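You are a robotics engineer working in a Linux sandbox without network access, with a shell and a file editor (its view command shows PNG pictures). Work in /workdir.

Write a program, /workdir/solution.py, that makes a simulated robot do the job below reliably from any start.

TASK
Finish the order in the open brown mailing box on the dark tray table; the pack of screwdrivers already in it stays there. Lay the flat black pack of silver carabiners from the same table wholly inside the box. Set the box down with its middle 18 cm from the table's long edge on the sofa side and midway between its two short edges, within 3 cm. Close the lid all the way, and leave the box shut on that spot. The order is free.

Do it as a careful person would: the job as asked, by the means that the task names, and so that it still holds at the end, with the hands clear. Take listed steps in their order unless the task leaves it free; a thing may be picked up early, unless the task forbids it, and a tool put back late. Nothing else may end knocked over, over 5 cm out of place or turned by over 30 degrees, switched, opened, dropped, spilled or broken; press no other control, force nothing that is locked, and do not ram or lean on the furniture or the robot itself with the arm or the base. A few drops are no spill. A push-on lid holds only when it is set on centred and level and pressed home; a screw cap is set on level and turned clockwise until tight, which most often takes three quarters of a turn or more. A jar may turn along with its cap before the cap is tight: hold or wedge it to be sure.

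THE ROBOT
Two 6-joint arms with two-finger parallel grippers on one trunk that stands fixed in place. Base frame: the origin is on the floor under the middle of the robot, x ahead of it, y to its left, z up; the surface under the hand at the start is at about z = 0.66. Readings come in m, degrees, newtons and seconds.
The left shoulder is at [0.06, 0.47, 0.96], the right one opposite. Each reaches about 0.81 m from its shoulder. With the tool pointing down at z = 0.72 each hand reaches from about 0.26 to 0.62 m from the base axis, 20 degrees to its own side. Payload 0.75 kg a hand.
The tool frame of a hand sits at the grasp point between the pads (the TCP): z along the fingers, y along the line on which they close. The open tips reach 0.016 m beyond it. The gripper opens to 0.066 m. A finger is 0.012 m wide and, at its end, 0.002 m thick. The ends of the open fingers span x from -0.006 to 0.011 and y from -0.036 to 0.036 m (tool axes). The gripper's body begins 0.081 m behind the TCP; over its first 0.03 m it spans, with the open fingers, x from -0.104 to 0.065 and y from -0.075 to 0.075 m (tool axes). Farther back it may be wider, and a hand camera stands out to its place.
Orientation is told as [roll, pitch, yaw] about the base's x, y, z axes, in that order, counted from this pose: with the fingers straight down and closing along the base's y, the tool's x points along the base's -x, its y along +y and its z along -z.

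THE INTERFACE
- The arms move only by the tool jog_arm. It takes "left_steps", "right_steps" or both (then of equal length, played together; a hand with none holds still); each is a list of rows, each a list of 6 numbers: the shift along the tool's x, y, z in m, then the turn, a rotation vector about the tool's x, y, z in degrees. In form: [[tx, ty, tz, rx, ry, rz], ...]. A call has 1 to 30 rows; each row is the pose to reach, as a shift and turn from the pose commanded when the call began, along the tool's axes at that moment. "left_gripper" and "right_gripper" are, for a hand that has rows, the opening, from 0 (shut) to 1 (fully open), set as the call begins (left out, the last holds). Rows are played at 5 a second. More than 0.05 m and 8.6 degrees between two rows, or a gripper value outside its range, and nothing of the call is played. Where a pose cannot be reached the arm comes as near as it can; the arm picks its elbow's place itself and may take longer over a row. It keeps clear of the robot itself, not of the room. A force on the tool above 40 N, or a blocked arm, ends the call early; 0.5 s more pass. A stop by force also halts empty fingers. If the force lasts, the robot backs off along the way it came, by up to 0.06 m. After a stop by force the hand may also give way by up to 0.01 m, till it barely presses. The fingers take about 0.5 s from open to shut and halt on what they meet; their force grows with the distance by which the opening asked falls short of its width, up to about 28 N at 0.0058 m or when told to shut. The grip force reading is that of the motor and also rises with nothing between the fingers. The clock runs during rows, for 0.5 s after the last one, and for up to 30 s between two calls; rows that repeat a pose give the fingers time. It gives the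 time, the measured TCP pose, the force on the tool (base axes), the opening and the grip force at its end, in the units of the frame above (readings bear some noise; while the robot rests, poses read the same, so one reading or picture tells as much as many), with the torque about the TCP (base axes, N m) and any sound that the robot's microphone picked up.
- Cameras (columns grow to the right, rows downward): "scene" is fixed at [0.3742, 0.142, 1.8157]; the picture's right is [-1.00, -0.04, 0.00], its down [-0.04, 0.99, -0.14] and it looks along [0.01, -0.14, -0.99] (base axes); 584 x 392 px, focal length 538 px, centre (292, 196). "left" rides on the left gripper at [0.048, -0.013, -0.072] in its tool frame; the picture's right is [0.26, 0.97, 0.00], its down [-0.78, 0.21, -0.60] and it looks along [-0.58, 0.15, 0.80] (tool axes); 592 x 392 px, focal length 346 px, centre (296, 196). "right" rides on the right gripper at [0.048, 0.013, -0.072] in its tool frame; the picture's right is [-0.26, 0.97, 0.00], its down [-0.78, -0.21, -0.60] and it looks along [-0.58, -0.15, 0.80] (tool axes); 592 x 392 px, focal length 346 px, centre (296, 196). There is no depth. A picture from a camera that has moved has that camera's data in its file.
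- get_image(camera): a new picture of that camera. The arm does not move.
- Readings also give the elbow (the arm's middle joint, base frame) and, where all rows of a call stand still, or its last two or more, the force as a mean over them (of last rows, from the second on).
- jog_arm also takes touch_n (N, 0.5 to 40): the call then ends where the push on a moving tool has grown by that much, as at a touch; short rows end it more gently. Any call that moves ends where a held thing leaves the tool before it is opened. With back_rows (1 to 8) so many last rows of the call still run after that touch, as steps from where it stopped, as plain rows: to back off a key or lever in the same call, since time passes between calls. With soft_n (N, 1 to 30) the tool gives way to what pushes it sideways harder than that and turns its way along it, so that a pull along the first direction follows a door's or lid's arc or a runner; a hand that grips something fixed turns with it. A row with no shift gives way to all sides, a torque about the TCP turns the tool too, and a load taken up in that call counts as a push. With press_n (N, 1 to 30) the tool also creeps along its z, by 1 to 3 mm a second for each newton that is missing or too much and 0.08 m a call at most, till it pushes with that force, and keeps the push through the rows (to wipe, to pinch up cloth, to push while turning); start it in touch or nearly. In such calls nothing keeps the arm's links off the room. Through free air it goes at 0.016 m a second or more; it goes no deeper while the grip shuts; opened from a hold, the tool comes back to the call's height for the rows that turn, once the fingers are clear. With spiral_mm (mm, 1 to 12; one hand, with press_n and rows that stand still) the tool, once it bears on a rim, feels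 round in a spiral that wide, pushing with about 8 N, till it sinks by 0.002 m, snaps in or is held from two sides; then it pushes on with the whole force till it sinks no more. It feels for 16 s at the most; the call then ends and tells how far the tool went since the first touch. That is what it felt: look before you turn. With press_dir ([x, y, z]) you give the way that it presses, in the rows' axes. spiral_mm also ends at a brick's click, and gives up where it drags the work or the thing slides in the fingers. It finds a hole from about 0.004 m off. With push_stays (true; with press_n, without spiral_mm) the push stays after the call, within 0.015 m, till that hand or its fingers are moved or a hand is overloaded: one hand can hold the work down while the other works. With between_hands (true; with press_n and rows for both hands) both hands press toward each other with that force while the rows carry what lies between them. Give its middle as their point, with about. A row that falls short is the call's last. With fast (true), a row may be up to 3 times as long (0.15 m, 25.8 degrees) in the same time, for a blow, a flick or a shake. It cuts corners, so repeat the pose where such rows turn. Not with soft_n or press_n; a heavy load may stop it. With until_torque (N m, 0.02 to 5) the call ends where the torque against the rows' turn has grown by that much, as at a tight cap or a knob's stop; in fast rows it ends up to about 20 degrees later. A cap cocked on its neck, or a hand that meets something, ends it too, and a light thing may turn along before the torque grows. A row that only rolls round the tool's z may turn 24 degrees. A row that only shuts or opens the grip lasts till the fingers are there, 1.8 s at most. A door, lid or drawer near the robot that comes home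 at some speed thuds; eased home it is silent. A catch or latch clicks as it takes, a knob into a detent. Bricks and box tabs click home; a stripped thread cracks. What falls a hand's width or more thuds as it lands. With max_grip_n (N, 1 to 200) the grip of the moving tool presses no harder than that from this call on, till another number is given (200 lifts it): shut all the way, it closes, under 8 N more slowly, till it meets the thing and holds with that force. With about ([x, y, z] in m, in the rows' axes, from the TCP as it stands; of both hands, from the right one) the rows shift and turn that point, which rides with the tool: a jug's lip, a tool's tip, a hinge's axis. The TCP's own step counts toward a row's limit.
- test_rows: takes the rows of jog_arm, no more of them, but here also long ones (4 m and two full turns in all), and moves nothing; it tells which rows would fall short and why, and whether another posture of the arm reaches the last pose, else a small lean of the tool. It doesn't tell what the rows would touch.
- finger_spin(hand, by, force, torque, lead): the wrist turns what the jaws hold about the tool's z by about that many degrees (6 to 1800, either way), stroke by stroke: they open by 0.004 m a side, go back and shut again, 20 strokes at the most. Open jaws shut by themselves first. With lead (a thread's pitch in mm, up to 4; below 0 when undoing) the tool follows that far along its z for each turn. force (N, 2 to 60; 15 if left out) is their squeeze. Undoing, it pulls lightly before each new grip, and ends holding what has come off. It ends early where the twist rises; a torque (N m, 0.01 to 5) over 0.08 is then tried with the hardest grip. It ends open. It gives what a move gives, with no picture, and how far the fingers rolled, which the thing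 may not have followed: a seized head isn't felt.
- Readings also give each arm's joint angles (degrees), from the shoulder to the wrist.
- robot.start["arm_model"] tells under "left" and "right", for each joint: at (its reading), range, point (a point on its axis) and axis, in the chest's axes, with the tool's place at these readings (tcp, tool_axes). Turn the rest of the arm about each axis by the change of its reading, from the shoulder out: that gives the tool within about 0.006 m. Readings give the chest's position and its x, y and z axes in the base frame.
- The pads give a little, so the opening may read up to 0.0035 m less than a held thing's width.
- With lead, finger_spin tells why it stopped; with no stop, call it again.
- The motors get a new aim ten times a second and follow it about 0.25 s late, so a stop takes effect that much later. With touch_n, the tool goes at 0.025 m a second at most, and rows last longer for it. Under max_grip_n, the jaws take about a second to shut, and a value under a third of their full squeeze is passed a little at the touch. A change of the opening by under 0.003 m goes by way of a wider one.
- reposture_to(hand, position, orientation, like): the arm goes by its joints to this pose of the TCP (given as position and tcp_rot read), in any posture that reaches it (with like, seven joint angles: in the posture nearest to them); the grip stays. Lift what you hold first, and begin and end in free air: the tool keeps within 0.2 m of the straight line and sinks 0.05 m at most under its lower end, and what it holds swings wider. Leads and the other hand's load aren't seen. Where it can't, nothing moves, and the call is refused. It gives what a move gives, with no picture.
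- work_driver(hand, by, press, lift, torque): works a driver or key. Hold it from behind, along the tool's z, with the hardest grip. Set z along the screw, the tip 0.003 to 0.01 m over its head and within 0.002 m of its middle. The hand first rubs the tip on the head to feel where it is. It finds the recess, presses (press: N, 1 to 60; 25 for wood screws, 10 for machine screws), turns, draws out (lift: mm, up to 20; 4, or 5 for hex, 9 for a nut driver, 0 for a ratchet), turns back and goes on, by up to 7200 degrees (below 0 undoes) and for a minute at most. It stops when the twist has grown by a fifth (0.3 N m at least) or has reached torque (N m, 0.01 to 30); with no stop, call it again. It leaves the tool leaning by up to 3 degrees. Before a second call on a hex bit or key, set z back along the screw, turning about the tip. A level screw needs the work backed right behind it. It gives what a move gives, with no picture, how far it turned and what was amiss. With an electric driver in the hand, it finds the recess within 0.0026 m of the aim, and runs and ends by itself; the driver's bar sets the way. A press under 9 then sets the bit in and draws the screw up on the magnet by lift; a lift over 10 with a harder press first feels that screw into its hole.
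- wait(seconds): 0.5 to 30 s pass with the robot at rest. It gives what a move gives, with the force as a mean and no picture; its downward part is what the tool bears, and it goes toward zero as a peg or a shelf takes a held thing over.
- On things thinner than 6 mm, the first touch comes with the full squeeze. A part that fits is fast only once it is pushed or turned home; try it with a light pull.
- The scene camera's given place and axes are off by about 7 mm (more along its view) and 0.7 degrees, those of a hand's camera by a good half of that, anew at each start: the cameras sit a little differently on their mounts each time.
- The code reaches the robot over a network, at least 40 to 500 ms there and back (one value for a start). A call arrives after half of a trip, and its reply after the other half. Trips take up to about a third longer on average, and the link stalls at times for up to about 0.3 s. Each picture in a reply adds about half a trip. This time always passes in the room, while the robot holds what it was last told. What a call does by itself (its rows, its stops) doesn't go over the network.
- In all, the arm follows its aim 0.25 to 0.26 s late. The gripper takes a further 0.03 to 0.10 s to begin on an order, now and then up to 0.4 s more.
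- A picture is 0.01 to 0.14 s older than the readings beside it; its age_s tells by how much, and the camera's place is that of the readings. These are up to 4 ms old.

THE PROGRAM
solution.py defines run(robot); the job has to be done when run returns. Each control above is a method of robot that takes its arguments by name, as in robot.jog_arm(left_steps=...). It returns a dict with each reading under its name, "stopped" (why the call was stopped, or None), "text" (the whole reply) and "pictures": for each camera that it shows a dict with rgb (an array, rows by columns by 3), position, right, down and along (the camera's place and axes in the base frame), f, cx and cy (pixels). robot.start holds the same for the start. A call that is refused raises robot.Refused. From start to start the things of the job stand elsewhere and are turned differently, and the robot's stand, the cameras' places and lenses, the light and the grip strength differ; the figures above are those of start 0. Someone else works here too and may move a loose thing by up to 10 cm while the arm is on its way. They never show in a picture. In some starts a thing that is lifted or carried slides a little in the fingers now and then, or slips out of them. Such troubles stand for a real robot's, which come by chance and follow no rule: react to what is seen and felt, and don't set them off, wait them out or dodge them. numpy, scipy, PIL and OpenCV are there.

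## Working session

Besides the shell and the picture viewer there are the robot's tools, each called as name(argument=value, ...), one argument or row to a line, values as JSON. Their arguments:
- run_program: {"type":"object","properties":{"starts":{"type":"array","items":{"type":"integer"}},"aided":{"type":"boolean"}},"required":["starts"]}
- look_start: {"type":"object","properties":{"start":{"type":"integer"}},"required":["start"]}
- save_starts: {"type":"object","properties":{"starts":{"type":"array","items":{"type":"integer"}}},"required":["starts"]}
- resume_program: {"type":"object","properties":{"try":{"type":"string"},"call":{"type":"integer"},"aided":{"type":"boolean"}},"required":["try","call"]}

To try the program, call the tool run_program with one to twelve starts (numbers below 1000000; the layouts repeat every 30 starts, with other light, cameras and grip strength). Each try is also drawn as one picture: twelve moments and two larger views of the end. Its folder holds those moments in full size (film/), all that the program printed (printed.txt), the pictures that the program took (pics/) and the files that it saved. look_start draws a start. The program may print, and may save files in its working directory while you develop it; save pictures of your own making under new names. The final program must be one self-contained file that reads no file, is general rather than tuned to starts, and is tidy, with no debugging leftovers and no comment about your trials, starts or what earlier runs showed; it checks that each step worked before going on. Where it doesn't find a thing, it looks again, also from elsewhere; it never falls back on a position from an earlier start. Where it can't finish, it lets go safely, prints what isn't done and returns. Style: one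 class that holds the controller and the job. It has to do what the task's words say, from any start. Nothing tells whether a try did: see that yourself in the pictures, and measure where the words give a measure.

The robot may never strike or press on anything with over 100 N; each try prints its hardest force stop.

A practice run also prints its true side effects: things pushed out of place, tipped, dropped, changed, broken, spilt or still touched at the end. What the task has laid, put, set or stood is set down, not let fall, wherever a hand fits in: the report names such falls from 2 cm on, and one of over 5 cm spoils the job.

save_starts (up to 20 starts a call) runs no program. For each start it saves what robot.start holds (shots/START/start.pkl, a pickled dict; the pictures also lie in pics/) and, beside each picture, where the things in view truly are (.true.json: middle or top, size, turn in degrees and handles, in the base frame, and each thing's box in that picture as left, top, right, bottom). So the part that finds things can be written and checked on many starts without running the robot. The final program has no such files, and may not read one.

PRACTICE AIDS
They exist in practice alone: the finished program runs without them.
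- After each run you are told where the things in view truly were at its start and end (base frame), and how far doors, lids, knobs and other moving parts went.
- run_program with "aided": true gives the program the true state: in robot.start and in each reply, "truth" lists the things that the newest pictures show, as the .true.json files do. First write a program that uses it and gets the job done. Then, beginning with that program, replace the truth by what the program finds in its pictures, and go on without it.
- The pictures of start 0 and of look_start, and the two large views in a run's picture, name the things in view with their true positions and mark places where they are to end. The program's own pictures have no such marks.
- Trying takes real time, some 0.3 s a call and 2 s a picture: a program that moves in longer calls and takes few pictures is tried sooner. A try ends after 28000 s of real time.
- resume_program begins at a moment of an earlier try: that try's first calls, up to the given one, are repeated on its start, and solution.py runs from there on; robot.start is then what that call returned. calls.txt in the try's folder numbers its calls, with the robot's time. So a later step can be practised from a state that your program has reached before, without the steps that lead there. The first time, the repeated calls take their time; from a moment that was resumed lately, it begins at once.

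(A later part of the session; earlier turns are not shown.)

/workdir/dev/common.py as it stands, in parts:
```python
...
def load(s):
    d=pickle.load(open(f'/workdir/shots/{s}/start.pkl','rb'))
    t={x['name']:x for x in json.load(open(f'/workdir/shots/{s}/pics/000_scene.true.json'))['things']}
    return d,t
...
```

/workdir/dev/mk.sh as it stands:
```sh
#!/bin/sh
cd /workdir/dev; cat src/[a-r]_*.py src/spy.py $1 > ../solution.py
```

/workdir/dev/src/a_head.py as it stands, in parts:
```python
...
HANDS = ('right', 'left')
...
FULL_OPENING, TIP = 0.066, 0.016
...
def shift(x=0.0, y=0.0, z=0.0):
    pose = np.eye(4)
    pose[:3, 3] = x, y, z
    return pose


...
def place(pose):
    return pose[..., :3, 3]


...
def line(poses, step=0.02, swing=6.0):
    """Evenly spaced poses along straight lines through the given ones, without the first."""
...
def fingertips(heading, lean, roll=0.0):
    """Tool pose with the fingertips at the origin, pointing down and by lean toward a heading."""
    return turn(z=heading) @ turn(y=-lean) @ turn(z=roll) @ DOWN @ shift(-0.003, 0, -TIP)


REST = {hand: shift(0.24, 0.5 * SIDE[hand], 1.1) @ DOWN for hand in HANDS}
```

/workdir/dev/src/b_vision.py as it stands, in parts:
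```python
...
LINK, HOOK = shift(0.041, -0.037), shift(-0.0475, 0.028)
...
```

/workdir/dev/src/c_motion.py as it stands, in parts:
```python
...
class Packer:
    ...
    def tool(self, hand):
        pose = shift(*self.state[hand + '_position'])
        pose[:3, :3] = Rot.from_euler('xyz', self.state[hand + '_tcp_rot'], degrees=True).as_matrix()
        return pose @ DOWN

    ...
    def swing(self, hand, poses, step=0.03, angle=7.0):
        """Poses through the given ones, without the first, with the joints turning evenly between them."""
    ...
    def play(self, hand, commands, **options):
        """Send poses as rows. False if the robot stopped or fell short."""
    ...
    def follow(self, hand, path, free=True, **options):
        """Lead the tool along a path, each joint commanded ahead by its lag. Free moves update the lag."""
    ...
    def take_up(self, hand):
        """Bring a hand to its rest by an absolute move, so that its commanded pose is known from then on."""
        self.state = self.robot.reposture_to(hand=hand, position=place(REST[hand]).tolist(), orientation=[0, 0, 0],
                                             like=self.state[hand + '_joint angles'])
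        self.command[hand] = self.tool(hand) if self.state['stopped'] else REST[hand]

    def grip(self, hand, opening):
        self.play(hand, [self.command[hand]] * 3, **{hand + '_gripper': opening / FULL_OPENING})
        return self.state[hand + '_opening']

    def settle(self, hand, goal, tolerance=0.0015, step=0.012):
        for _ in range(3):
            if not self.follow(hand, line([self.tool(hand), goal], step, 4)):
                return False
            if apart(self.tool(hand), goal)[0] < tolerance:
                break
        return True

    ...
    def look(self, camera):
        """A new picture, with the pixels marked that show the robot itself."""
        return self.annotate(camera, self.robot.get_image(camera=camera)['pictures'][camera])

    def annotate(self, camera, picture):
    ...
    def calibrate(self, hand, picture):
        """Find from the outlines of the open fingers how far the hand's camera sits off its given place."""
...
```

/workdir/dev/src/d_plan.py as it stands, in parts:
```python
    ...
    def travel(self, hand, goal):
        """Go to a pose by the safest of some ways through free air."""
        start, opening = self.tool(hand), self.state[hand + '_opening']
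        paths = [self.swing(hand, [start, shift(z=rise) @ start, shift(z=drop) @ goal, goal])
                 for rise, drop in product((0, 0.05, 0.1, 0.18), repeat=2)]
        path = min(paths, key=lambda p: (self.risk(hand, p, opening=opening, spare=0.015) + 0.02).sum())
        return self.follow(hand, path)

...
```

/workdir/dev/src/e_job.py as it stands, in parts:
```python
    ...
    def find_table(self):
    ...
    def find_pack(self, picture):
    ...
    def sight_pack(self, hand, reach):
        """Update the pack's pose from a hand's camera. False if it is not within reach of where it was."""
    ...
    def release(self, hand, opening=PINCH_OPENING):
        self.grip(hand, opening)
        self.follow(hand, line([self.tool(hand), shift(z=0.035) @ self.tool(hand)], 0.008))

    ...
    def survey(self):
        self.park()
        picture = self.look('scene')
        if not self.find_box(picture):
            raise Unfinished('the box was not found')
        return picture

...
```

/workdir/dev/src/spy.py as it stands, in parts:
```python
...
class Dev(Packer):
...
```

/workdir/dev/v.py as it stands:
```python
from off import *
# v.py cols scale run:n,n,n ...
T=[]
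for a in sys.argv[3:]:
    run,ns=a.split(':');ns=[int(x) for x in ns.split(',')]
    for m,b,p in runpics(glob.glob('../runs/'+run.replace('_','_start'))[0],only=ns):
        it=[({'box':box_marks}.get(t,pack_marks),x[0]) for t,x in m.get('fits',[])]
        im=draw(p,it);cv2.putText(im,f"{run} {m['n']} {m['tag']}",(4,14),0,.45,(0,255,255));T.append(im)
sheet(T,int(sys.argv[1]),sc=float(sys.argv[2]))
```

```bash
cd /workdir; for f in runs/016_*/printed.txt; do echo $f; grep -hE "RES|Error" $f | cut -c5-170; done
```

```text
runs/016_start12/printed.txt
(-0.039, -15, 0) True tip [ 40.2 -34.3   1. ] rot [-3.  6. -1.] op 0.0433 32.3 Fz 9.9 | up 0.0433 t1 | shake 0.0433 t1
(-0.044, -20, 0) True tip [ 39.2 -40.1  -0.4] rot [ 1.  1. -1.] op 0.0445 31.2 Fz 5.2 | up 0.0 t0
(-0.034, -20, 0) True tip [ 42.2 -30.7  -1.5] rot [-0.  0.  0.] op 0.0413 32.0 Fz 7.8 | up 0.039 t4 | shake 0.0 t0
(-0.042, -15, 8) True tip [ 39.4 -40.4   1.5] rot [ 1. -1.  0.] op 0.0425 31.6 Fz 7.9 | up 0.0 t0
(-0.044, -15, 16) True tip [ 38.9 -41.2  -0.4] rot [-0. -0. -0.] op 0.0441 31.9 Fz 11.4 | up 0.0402 t19 | shake 0.0 t0
(-0.039, 165, 0) True tip [ 44.2 -35.4  -2.4] rot [-1.  0. -0.] op 0.0437 32.1 Fz 8.8 | up 0.0437 t1 | shake 0.0437 t1
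(-0.037, 165, 16) True tip [ 44.9 -34.3  -0.6] rot [-0. -0. -0.] op 0.0441 31.9 Fz 11.0 | up 0.0441 t1 | shake 0.0441 t0
runs/016_start13/printed.txt
(-0.039, -15, 0) True tip [ 42.  -37.7  -1.9] rot [-0. -0. -1.] op 0.0435 33.1 Fz 12.3 | up 0.0 t0
(-0.044, -20, 0) True tip [ 41.  -43.9  -2.6] rot [ 0.  0. -2.] op 0.0461 33.4 Fz 11.6 | up 0.0 t0
(-0.034, -20, 0) True tip [ 43.3 -33.5  -2.3] rot [ 0.  1. -1.] op 0.0418 30.7 Fz 13.0 | up 0.0 t0
(-0.042, -15, 8) True tip [ 41.4 -42.1  -0.8] rot [ 1.  1. -2.] op 0.0438 32.6 Fz 14.9 | up 0.0 t0
(-0.044, -15, 16) True tip [ 48.7 -37.8  60.4] rot [-0. -2. -6.] op 0.0 25.1 Fz 3.1 | up 0.0 t0
(-0.039, 165, 0) True tip [ 39.  -40.9   1.2] rot [1. 0. 1.] op 0.0451 32.4 Fz 13.3 | up 0.0 t0
(-0.037, 165, 16) True tip [ 42.9 -33.4   0.2] rot [-2.  2. -1.] op 0.0574 0.1 Fz -1.2 | up 0.0435 t0 | shake 0.0435 t0
runs/016_start42/printed.txt
(-0.039, -15, 0) True tip [ 40.  -35.9  -1.8] rot [-0.  0. -1.] op 0.0444 32.4 Fz 7.2 | up 0.0398 t21 | shake 0.0 t0
(-0.044, -20, 0) True tip [ 39.4 -40.6   0.9] rot [-0. -0. -1.] op 0.0448 32.5 Fz 8.7 | up 0.0 t0
(-0.034, -20, 0) True tip [ 41.5 -31.7  -1.9] rot [ 0.  0. -1.] op 0.043 33.3 Fz 10.0 | up 0.0 t0
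(-0.042, -15, 8) True tip [ 39.  -38.8  -1.4] rot [ 1.  0. -1.] op 0.044 32.7 Fz 13.8 | up 0.039 t17 | shake 0.0 t0
(-0.044, -15, 16) True tip [ 38.2 -43.    0.1] rot [ 1.  0. -0.] op 0.0448 33.0 Fz 12.8 | up 0.0 t0
(-0.039, 165, 0) True tip [ 41.5 -37.1  -1.3] rot [ 0. -0. -0.] op 0.0442 32.5 Fz 13.0 | up 0.0402 t22 | shake 0.0386 t19
(-0.037, 165, 16) True tip [ 42.1 -36.8   0.5] rot [ 0. -0.  0.] op 0.0442 33.1 Fz 11.7 | up 0.0412 t21 | shake 0.0396 t20
runs/016_start43/printed.txt
(-0.039, -15, 0) True tip [ 42.8 -40.9  -1.9] rot [ 1.  0. -2.] op 0.0446 27.4 Fz 13.7 | up 0.0399 t19 | shake 0.0389 t18
(-0.044, -20, 0) True tip [ 42.1 -44.1  -2.1] rot [ 0. -1. -2.] op 0.0465 26.9 Fz 8.9 | up 0.0393 t17 | shake 0.0 t0
(-0.034, -20, 0) True tip [ 43.2 -37.4  23.2] rot [ 2. -1. -1.] op 0.0 20.8 Fz -2.3 | up 0.0 t0
(-0.042, -15, 8) True tip [ 42.2 -38.8   1.6] rot [ 1.  2. -1.] op 0.0422 27.6 Fz 8.3 | up 0.0 t0
(-0.044, -15, 16) True tip [ 53.2 -44.2  27.5] rot [-0.  2. -3.] op 0.0 19.1 Fz 3.7 | up 0.0 t0
(-0.039, 165, 0) True tip [ 39.8 -39.8  -1.8] rot [-0.  1. -1.] op 0.0452 26.5 Fz 13.3 | up 0.0416 t20 | shake 0.0 t0
(-0.037, 165, 16) True tip [ 40.2 -34.9   0.2] rot [-0.  1.  1.] op 0.0446 27.0 Fz 15.4 | up 0.0422 t22 | shake 0.0403 t20
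```

```bash
cd /workdir/dev; cat > e8.py <<'E'
def experiment(r):
    b=Dev(r)
    for h in HANDS: b.mount[h],_=b.calibrate(h,b.annotate(h,r.start['pictures'][h]))
    for h in HANDS: b.follow(h,b.swing(h,[b.tool(h),REST[h]]),free=False);b.take_up(h)
    b.find_table();b.find_pack(b.survey())
    h='left' if b.pack[1,3]>0 else 'right'
    b.grip(h,.056)
    def g(o,n): b.play(h,[b.command[h]]*8,**{h+'_gripper':o/.066},max_grip_n=n);return b.state[h+'_opening']
    b.travel(h,b.pack@shift(z=.11)@LINK@fingertips(-90,0)@shift(.03));b.sight_pack(h,.13)
    for x,y,zs in((.0415,-.042,(12,10,8,6,4,2,0,-3)),(.041,-.058,(10,6,-3)),(.0415,-.034,(-3,)),(-.046,-.012,(8,4,-3)),(-.046,.005,(-3,))):
        hold=shift(x,y)@fingertips(-90,0)
        for k in range(2): b.settle(h,b.pack@shift(z=.028)@hold);b.sight_pack(h,.13)
        for z in zs:
            b.follow(h,line([b.tool(h),b.pack@shift(z=z/1000)@hold],.003),free=False)
            o=g(0,4),g(0,12),g(0,200);d=inv(b.pack)@b.tool(h);print('RES',(place(d@shift(.003,0,TIP))*1000).round(1),o,b.state[h+'_wrist_force'][2]);g(.056,200)
        b.release(h)
E
./mk.sh e8.py
```

```text
(no output)
```

run_program(
  starts=[42],
  aided=true,
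)

```text
start 42: the program ran to its end; ended at 325 s after 129 calls; force stops 0; side effects: none; picture: runs/017_start42/film.png
truly, at the start (base frame, m): carabiner pack middle [0.342, 0.03, 0.667], turned -174.0 degrees; mailing box middle [0.58, 0.158, 0.704], turned -90.0 degrees; tray table top [0.457, 0.15, 0.66], turned -90.0 degrees; mailing box lid middle [0.69, 0.158, 0.855], turned to 100.0 degrees (shut 0.0, open 100.0)
truly, at the end (base frame, m): carabiner pack middle [0.372, 0.022, 0.667], turned -175.0 degrees; mailing box middle [0.58, 0.158, 0.704], turned -90.0 degrees; tray table top [0.457, 0.15, 0.66], turned -90.0 degrees; mailing box lid middle [0.69, 0.158, 0.855], turned to 100.0 degrees (shut 0.0, open 100.0); screwdriver pack middle [0.578, 0.158, 0.678], turned 0.0 degrees; tape measure card middle [0.15, -0.775, 0.806], turned -90.0 degrees
truly, parts that move: mailing box lid turns from 0 (shut) to 100 (open) degrees: 100 at the start, 100 to 100 on the way, 100 at the end
```

```bash
cd /workdir; for f in runs/017_*/printed.txt; do echo $f; grep -hE "RES|Error" $f | cut -c5-170; done
```

```text
runs/017_start42/printed.txt
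[ 44.2 -38.3  14.4] (0.0176, 0.0, 0.0) 6.5
[ 41.1 -38.8  14.1] (0.0292, 0.0236, 0.0) 10.8
[ 36.1 -40.2  13.9] (0.0, 0.0, 0.0) 10.2
[ 34.2 -36.4  13.9] (0.0, 0.0, 0.0) 12.8
[ 33.2 -37.4  13.9] (0.0, 0.0, 0.0) 12.8
[ 31.7 -34.2  14.1] (0.0, 0.0, 0.0) 13.4
[ 31.4 -34.3  13.7] (0.0104, 0.0, 0.0) 16.5
[ 30.4 -33.7  13.7] (0.0186, 0.0, 0.0) 18.3
[ 40.7 -57.    9.3] (0.0, 0.0, 0.0) 3.1
[ 41.2 -59.9   2.6] (0.0, 0.0, 0.0) 3.1
[ 41.7 -54.8  -5. ] (0.0, 0.0, 0.0) 4.1
[ 41.1 -33.3  -3. ] (0.0428, 0.0428, 0.0422) 7.2
[-47.8 -11.2   7.7] (0.028, 0.0278, 0.0272) 5.3
[-45.  -12.8   3.6] (0.0298, 0.0296, 0.0292) 5.1
[-46.3  -9.4  -1.6] (0.0336, 0.0332, 0.0328) 3.5
[-47.8   6.8  -0.8] (0.0384, 0.0382, 0.0378) 5.0
```

```bash
cd /workdir/dev; cat > e9.py <<'E'
def experiment(r):
    b=Dev(r)
    for h in HANDS: b.mount[h],_=b.calibrate(h,b.annotate(h,r.start['pictures'][h]))
    for h in HANDS: b.follow(h,b.swing(h,[b.tool(h),REST[h]]),free=False);b.take_up(h)
    b.find_table();b.find_pack(b.survey())
    h='left' if b.pack[1,3]>0 else 'right'
    b.grip(h,.045)
    for y in (.021,.027):
        hold=shift(.005,y)@fingertips(90,0)
        b.travel(h,b.pack@shift(z=.11)@hold@shift(.03));b.sight_pack(h,.13)
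        for k in range(2): b.settle(h,b.pack@shift(z=.028)@hold);b.sight_pack(h,.13)
        b.follow(h,line([b.tool(h),b.pack@shift(z=.016)@hold,b.pack@shift(z=-.004)@hold],.005),free=False)
        b.grip(h,0);ok=b.sight_pack(h,.02);d=inv(b.pack)@b.tool(h);o=f"{ok} tip {(place(d@shift(.003,0,TIP))*1000).round(1)} op {b.state[h+'_opening']}"
        P=lambda dy,z,l:b.pack@shift(.005,y+dy,z)@fingertips(90,-l)
        sh=lambda l:[P(-.04,.17,l),P(-.04,.14,l)]*2+[P(-.04,.155,l)]
        for tag,path,st in(('half',[P(-.01,.06,0)],.008),('up',[P(-.04,.12,0),P(-.06,.155,0)],.008),('l25',[P(-.04,.155,25)],.008),('sh',sh(25),.025),('l45',[P(-.04,.155,45)],.008),('sh',sh(45),.025),('dn',[P(-.04,.12,25),P(-.01,.05,10)],.008),('flat',[P(0,0,0)],.006)):
            b.follow(h,line([b.tool(h),*path],st,4),free=tag!='flat');r.tag=tag;b.look(h);o+=f" | {tag} {b.state[h+'_opening']} t{r.truth['carabiner pack']['tilt']}"
            if tag=='l25':b.look('scene')
            if b.state[h+'_opening']<.015:break
        print('RES',y,o);r.tag=''
        b.release(h,.045)
E
./mk.sh e9.py
```

```text
(no output)
```

run_program(
  starts=[13,42,43],
  aided=true,
)

```text
start 13: the program ran to its end; ended at 98 s after 54 calls; force stops 0; side effects: none; picture: runs/018_start13/film.png
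truly, at the start (base frame, m): carabiner pack middle [0.286, -0.18, 0.667], turned 7.0 degrees; mailing box middle [0.547, -0.032, 0.704], turned -90.0 degrees; tray table top [0.407, -0.05, 0.66], turned -90.0 degrees; mailing box lid middle [0.657, -0.032, 0.855], turned to 100.0 degrees (shut 0.0, open 100.0)
truly, at the end (base frame, m): carabiner pack middle [0.354, -0.116, 0.667], turned 5.0 degrees; mailing box middle [0.547, -0.032, 0.704], turned -90.0 degrees; tray table top [0.407, -0.05, 0.66], turned -90.0 degrees; mailing box lid middle [0.657, -0.032, 0.855], turned to 100.0 degrees (shut 0.0, open 100.0); screwdriver pack middle [0.545, -0.032, 0.678], turned 0.0 degrees
truly, parts that move: mailing box lid turns from 0 (shut) to 100 (open) degrees: 100 at the start, 100 to 100 on the way, 100 at the end

start 42: the program ran to its end; ended at 98 s after 56 calls; force stops 0; side effects: none; picture: runs/018_start42/film.png
truly, at the start (base frame, m): carabiner pack middle [0.342, 0.03, 0.667], turned -174.0 degrees; mailing box middle [0.58, 0.158, 0.704], turned -90.0 degrees; tray table top [0.457, 0.15, 0.66], turned -90.0 degrees; mailing box lid middle [0.69, 0.158, 0.855], turned to 100.0 degrees (shut 0.0, open 100.0)
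truly, at the end (base frame, m): carabiner pack middle [0.341, 0.024, 0.667], turned -174.0 degrees; mailing box middle [0.58, 0.158, 0.704], turned -90.0 degrees; tray table top [0.457, 0.15, 0.66], turned -90.0 degrees; mailing box lid middle [0.69, 0.158, 0.855], turned to 100.0 degrees (shut 0.0, open 100.0); screwdriver pack middle [0.578, 0.158, 0.678], turned 0.0 degrees; tape measure card middle [0.15, -0.775, 0.806], turned -90.0 degrees
truly, parts that move: mailing box lid turns from 0 (shut) to 100 (open) degrees: 100 at the start, 100 to 100 on the way, 100 at the end

start 43: the program ran to its end; ended at 137 s after 70 calls; force stops 0; side effects: none; picture: runs/018_start43/film.png
truly, at the start (base frame, m): carabiner pack middle [0.286, -0.18, 0.667], turned 7.0 degrees; mailing box middle [0.547, -0.032, 0.704], turned -90.0 degrees; tray table top [0.407, -0.05, 0.66], turned -90.0 degrees; mailing box lid middle [0.657, -0.032, 0.855], turned to 100.0 degrees (shut 0.0, open 100.0); screwdriver pack middle [0.545, -0.032, 0.678], turned 0.0 degrees
truly, at the end (base frame, m): carabiner pack middle [0.311, -0.079, 0.667], turned 10.0 degrees; mailing box middle [0.547, -0.032, 0.704], turned -90.0 degrees; tray table top [0.407, -0.05, 0.66], turned -90.0 degrees; mailing box lid middle [0.657, -0.032, 0.855], turned to 100.0 degrees (shut 0.0, open 100.0); screwdriver pack middle [0.545, -0.032, 0.678], turned 0.0 degrees
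truly, parts that move: mailing box lid turns from 0 (shut) to 100 (open) degrees: 100 at the start, 100 to 100 on the way, 100 at the end
```

```bash
cd /workdir; for f in runs/018_*/printed.txt; do echo $f; grep -hE "RES|Error" $f | cut -c5-250; done
```

```text
runs/018_start13/printed.txt
0.021 True tip [ 3.7 21.7 -2.1] op 0.033 | half 0.0272 t20 | up 0.0 t0
0.027 True tip [ 3.6 32.2  2. ] op 0.0341 | half 0.0333 t22 | up 0.0322 t73 | l25 0.0322 t48 | sh 0.032 t48 | l45 0.032 t28 | sh 0.032 t28 | dn 0.0221 t1 | flat 0.0 t0
runs/018_start42/printed.txt
0.021 True tip [ 5.1 18.3 -1. ] op 0.0322 | half 0.0316 t26 | up 0.0316 t41 | l25 0.0314 t17 | sh 0.0314 t19 | l45 0.0314 t6 | sh 0.0308 t13 | dn 0.0296 t23 | flat 0.0288 t0
0.027 True tip [ 5.2 28.9 -0.7] op 0.0352 | half 0.0 t0
runs/018_start43/printed.txt
0.021 True tip [ 4.1 21.5 -1.1] op 0.033 | half 0.0323 t23 | up 0.032 t42 | l25 0.0307 t50 | sh 0.0307 t50 | l45 0.0307 t31 | sh 0.0307 t30 | dn 0.029 t20 | flat 0.0281 t0
0.027 True tip [ 4.1 27.1 -1.1] op 0.0347 | half 0.0343 t23 | up 0.034 t55 | l25 0.0337 t45 | sh 0.0333 t46 | l45 0.0333 t27 | sh 0.0333 t27 | dn 0.0323 t19 | flat 0.0314 t0
```

```bash
cd /workdir/dev; for s in 13 42 43; do python3 -c "
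import pickle;print([(m['n'],m['tag']) for m in pickle.load(open('../runs/018_start$s/log.pkl','rb'))[1] if m['tag']])"; done; grep -v '^$' ../runs/018_start42/printed.txt | sed -n 14,44p | cut -c1-150; python3 v.py 3 .85 018_42:18,19,20,21,22,23,24,25,26,27,28,29,30,31
```

```text
[(19, 'half'), (21, 'up'), (37, 'half'), (39, 'up'), (41, 'l25'), (42, 'l25'), (44, 'sh'), (46, 'l45'), (48, 'sh'), (50, 'dn'), (52, 'flat')]
[(22, 'half'), (24, 'up'), (26, 'l25'), (27, 'l25'), (29, 'sh'), (31, 'l45'), (33, 'sh'), (35, 'dn'), (37, 'flat'), (54, 'half')]
[(21, 'half'), (23, 'up'), (25, 'l25'), (26, 'l25'), (28, 'sh'), (30, 'l45'), (32, 'sh'), (34, 'dn'), (36, 'flat'), (53, 'half'), (55, 'up'), (57, 'l25'), (58, 'l25'), (60, 'sh'), (62, 'l45'), (64, 'sh'), (66, 'dn'), (68, 'flat')]
  #15 t40 left to [0.339 0.004 0.708] err mm [-0.8  1.7 -3.4] 0.3 deg F [12.2, -20.8, -9.1] op 0.045 
  #16 t41 left to [0.339 0.004 0.708] err mm [ 0.4 -0.1 -0.5] 0.2 deg F [1.2, -1.1, -8.2] op 0.045 
* 17 sight [0.338 0.028 0.664 y-169 t2] 0.670 0.336 left ERR [-7. -6.  5.] yaw 5.1
  #18 t45 left to [0.338 0.003 0.676] err mm [-0.2  2.8  2.6] 0.4 deg F [-7.9, 16.1, 12.3] op 0.0448 
* 20 sight [0.339 0.026 0.664 y-169 t2] 0.641 0.267 left ERR [-5. -6.  5.] yaw 5.1
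  #21 t50 left to [0.34  0.013 0.74 ] err mm [ 1.3 -2.5 -1. ] 0.3 deg F [11.4, -18.4, -11.4] op 0.0316 
  #23 t54 left to [0.334 0.064 0.834] err mm [-1.7  0.4 -1.3] 0.2 deg F [10.1, -16.1, -8.1] op 0.0316 
  #25 t56 left to [0.339 0.038 0.832] err mm [-1.7  3.2 -4.6] 1.3 deg F [-15.7, 27.8, -1.2] op 0.0314 
  #28 t60 left to [0.339 0.038 0.832] err mm [ 3.2 -0.2  4.6] 0.6 deg F [-6.9, 8.3, -6.9] op 0.0314 
  TEXT 30 ['left hand out of reach, approached as far as the arm can: row 5 (row 5: joint 2, 5 at its end (1 is at the shoulder); short by 0.003 m and
  #30 t61 left to [0.34  0.034 0.828] err mm [-14.9  28.7   8. ] 6.9 deg F [-3.3, 5.6, 3.6] op 0.0314 STOP
  TEXT 32 ['left hand out of reach, approached as far as the arm can: row 1 (row 1: joint 2, 5 at its end (1 is at the shoulder); short by 0.006 m and
  #32 t62 left to [0.34  0.034 0.828] err mm [-18.   32.2  12.3] 5.3 deg F [-9.4, 17.5, 2.8] op 0.0308 STOP
  #34 t67 left to [0.34  0.01  0.729] err mm [-1.2 -1.2  4.4] 0.4 deg F [13.1, -24.8, -8.6] op 0.0296 
  #36 t70 left to [0.34  0.002 0.68 ] err mm [-0.5 -2.3  4. ] 0.4 deg F [8.1, -12.8, 5.2] op 0.0288 
RES 0.021 True tip [ 5.1 18.3 -1. ] op 0.0322 | half 0.0316 t26 | up 0.0316 t41 | l25 0.0314 t17 | sh 0.0314 t19 | l45 0.0314 t6 | sh 0.0308 t13 | dn 
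  #39 t74 left to [0.339 0.    0.719] err mm [ 1.4 -1.   5.4] 0.2 deg F [10.4, -18.4, -8.9] op 0.0448 
  #40 t75 left to [0.339 0.028 0.79 ] err mm [-2.1 -0.2  0.5] 0.1 deg F [11.4, -16.8, -4.7] op 0.0448 
* 41 sight [0.337 0.015 0.665 y-169 t3] 0.615 0.456 left ERR [-7. -9.  6.] yaw 4.7
  #42 t79 left to [ 0.34  -0.015  0.709] err mm [-0.1 -3.6  5.2] 0.9 deg F [-11.3, 20.0, 5.3] op 0.0448 
  #43 t80 left to [ 0.34  -0.015  0.709] err mm [-0.3 -2.2  1.9] 0.6 deg F [-4.5, 8.3, 3.6] op 0.0448 
  #44 t81 left to [ 0.34  -0.015  0.709] err mm [-3.7  4.1 -5.5] 1.4 deg F [-2.9, 4.5, 3.8] op 0.0448 
* 45 sight [0.338 0.018 0.664 y-169 t2] 0.683 0.326 left ERR [-7. -6.  5.] yaw 5.0
  #46 t84 left to [ 0.34  -0.011  0.708] err mm [-0.2  3.1  0.6] 0.6 deg F [7.4, -14.6, -7.4] op 0.0448 
  #47 t85 left to [ 0.34  -0.011  0.708] err mm [ 1.1 -2.7  3.9] 0.8 deg F [-10.0, 17.1, 6.7] op 0.0448 
  #48 t86 left to [ 0.34  -0.011  0.708] err mm [ 0.5 -1.4 -0.1] 0.2 deg F [-1.9, 5.0, 4.9] op 0.0448 
* 49 sight [0.338 0.018 0.664 y-169 t2] 0.682 0.334 left ERR [-7. -6.  5.] yaw 5.1
  #50 t90 left to [ 0.339 -0.012  0.676] err mm [ 0.6 -0.2  2.9] 0.5 deg F [-10.7, 17.8, 7.4] op 0.0448 
* 52 sight [0.339 0.019 0.664 y-169 t2] 0.653 0.274 left ERR [-6. -5.  5.] yaw 4.7
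  TEXT 53 ['stopped in row 8 (left hand): the held thing left the tool; the commanded pose is now the measured one']
  #53 t94 left to [ 0.341 -0.     0.74 ] err mm [ 3.9 -4.2 -8.4] 1.4 deg F [-4.0, 8.4, 5.3] op 0.0 STOP
```

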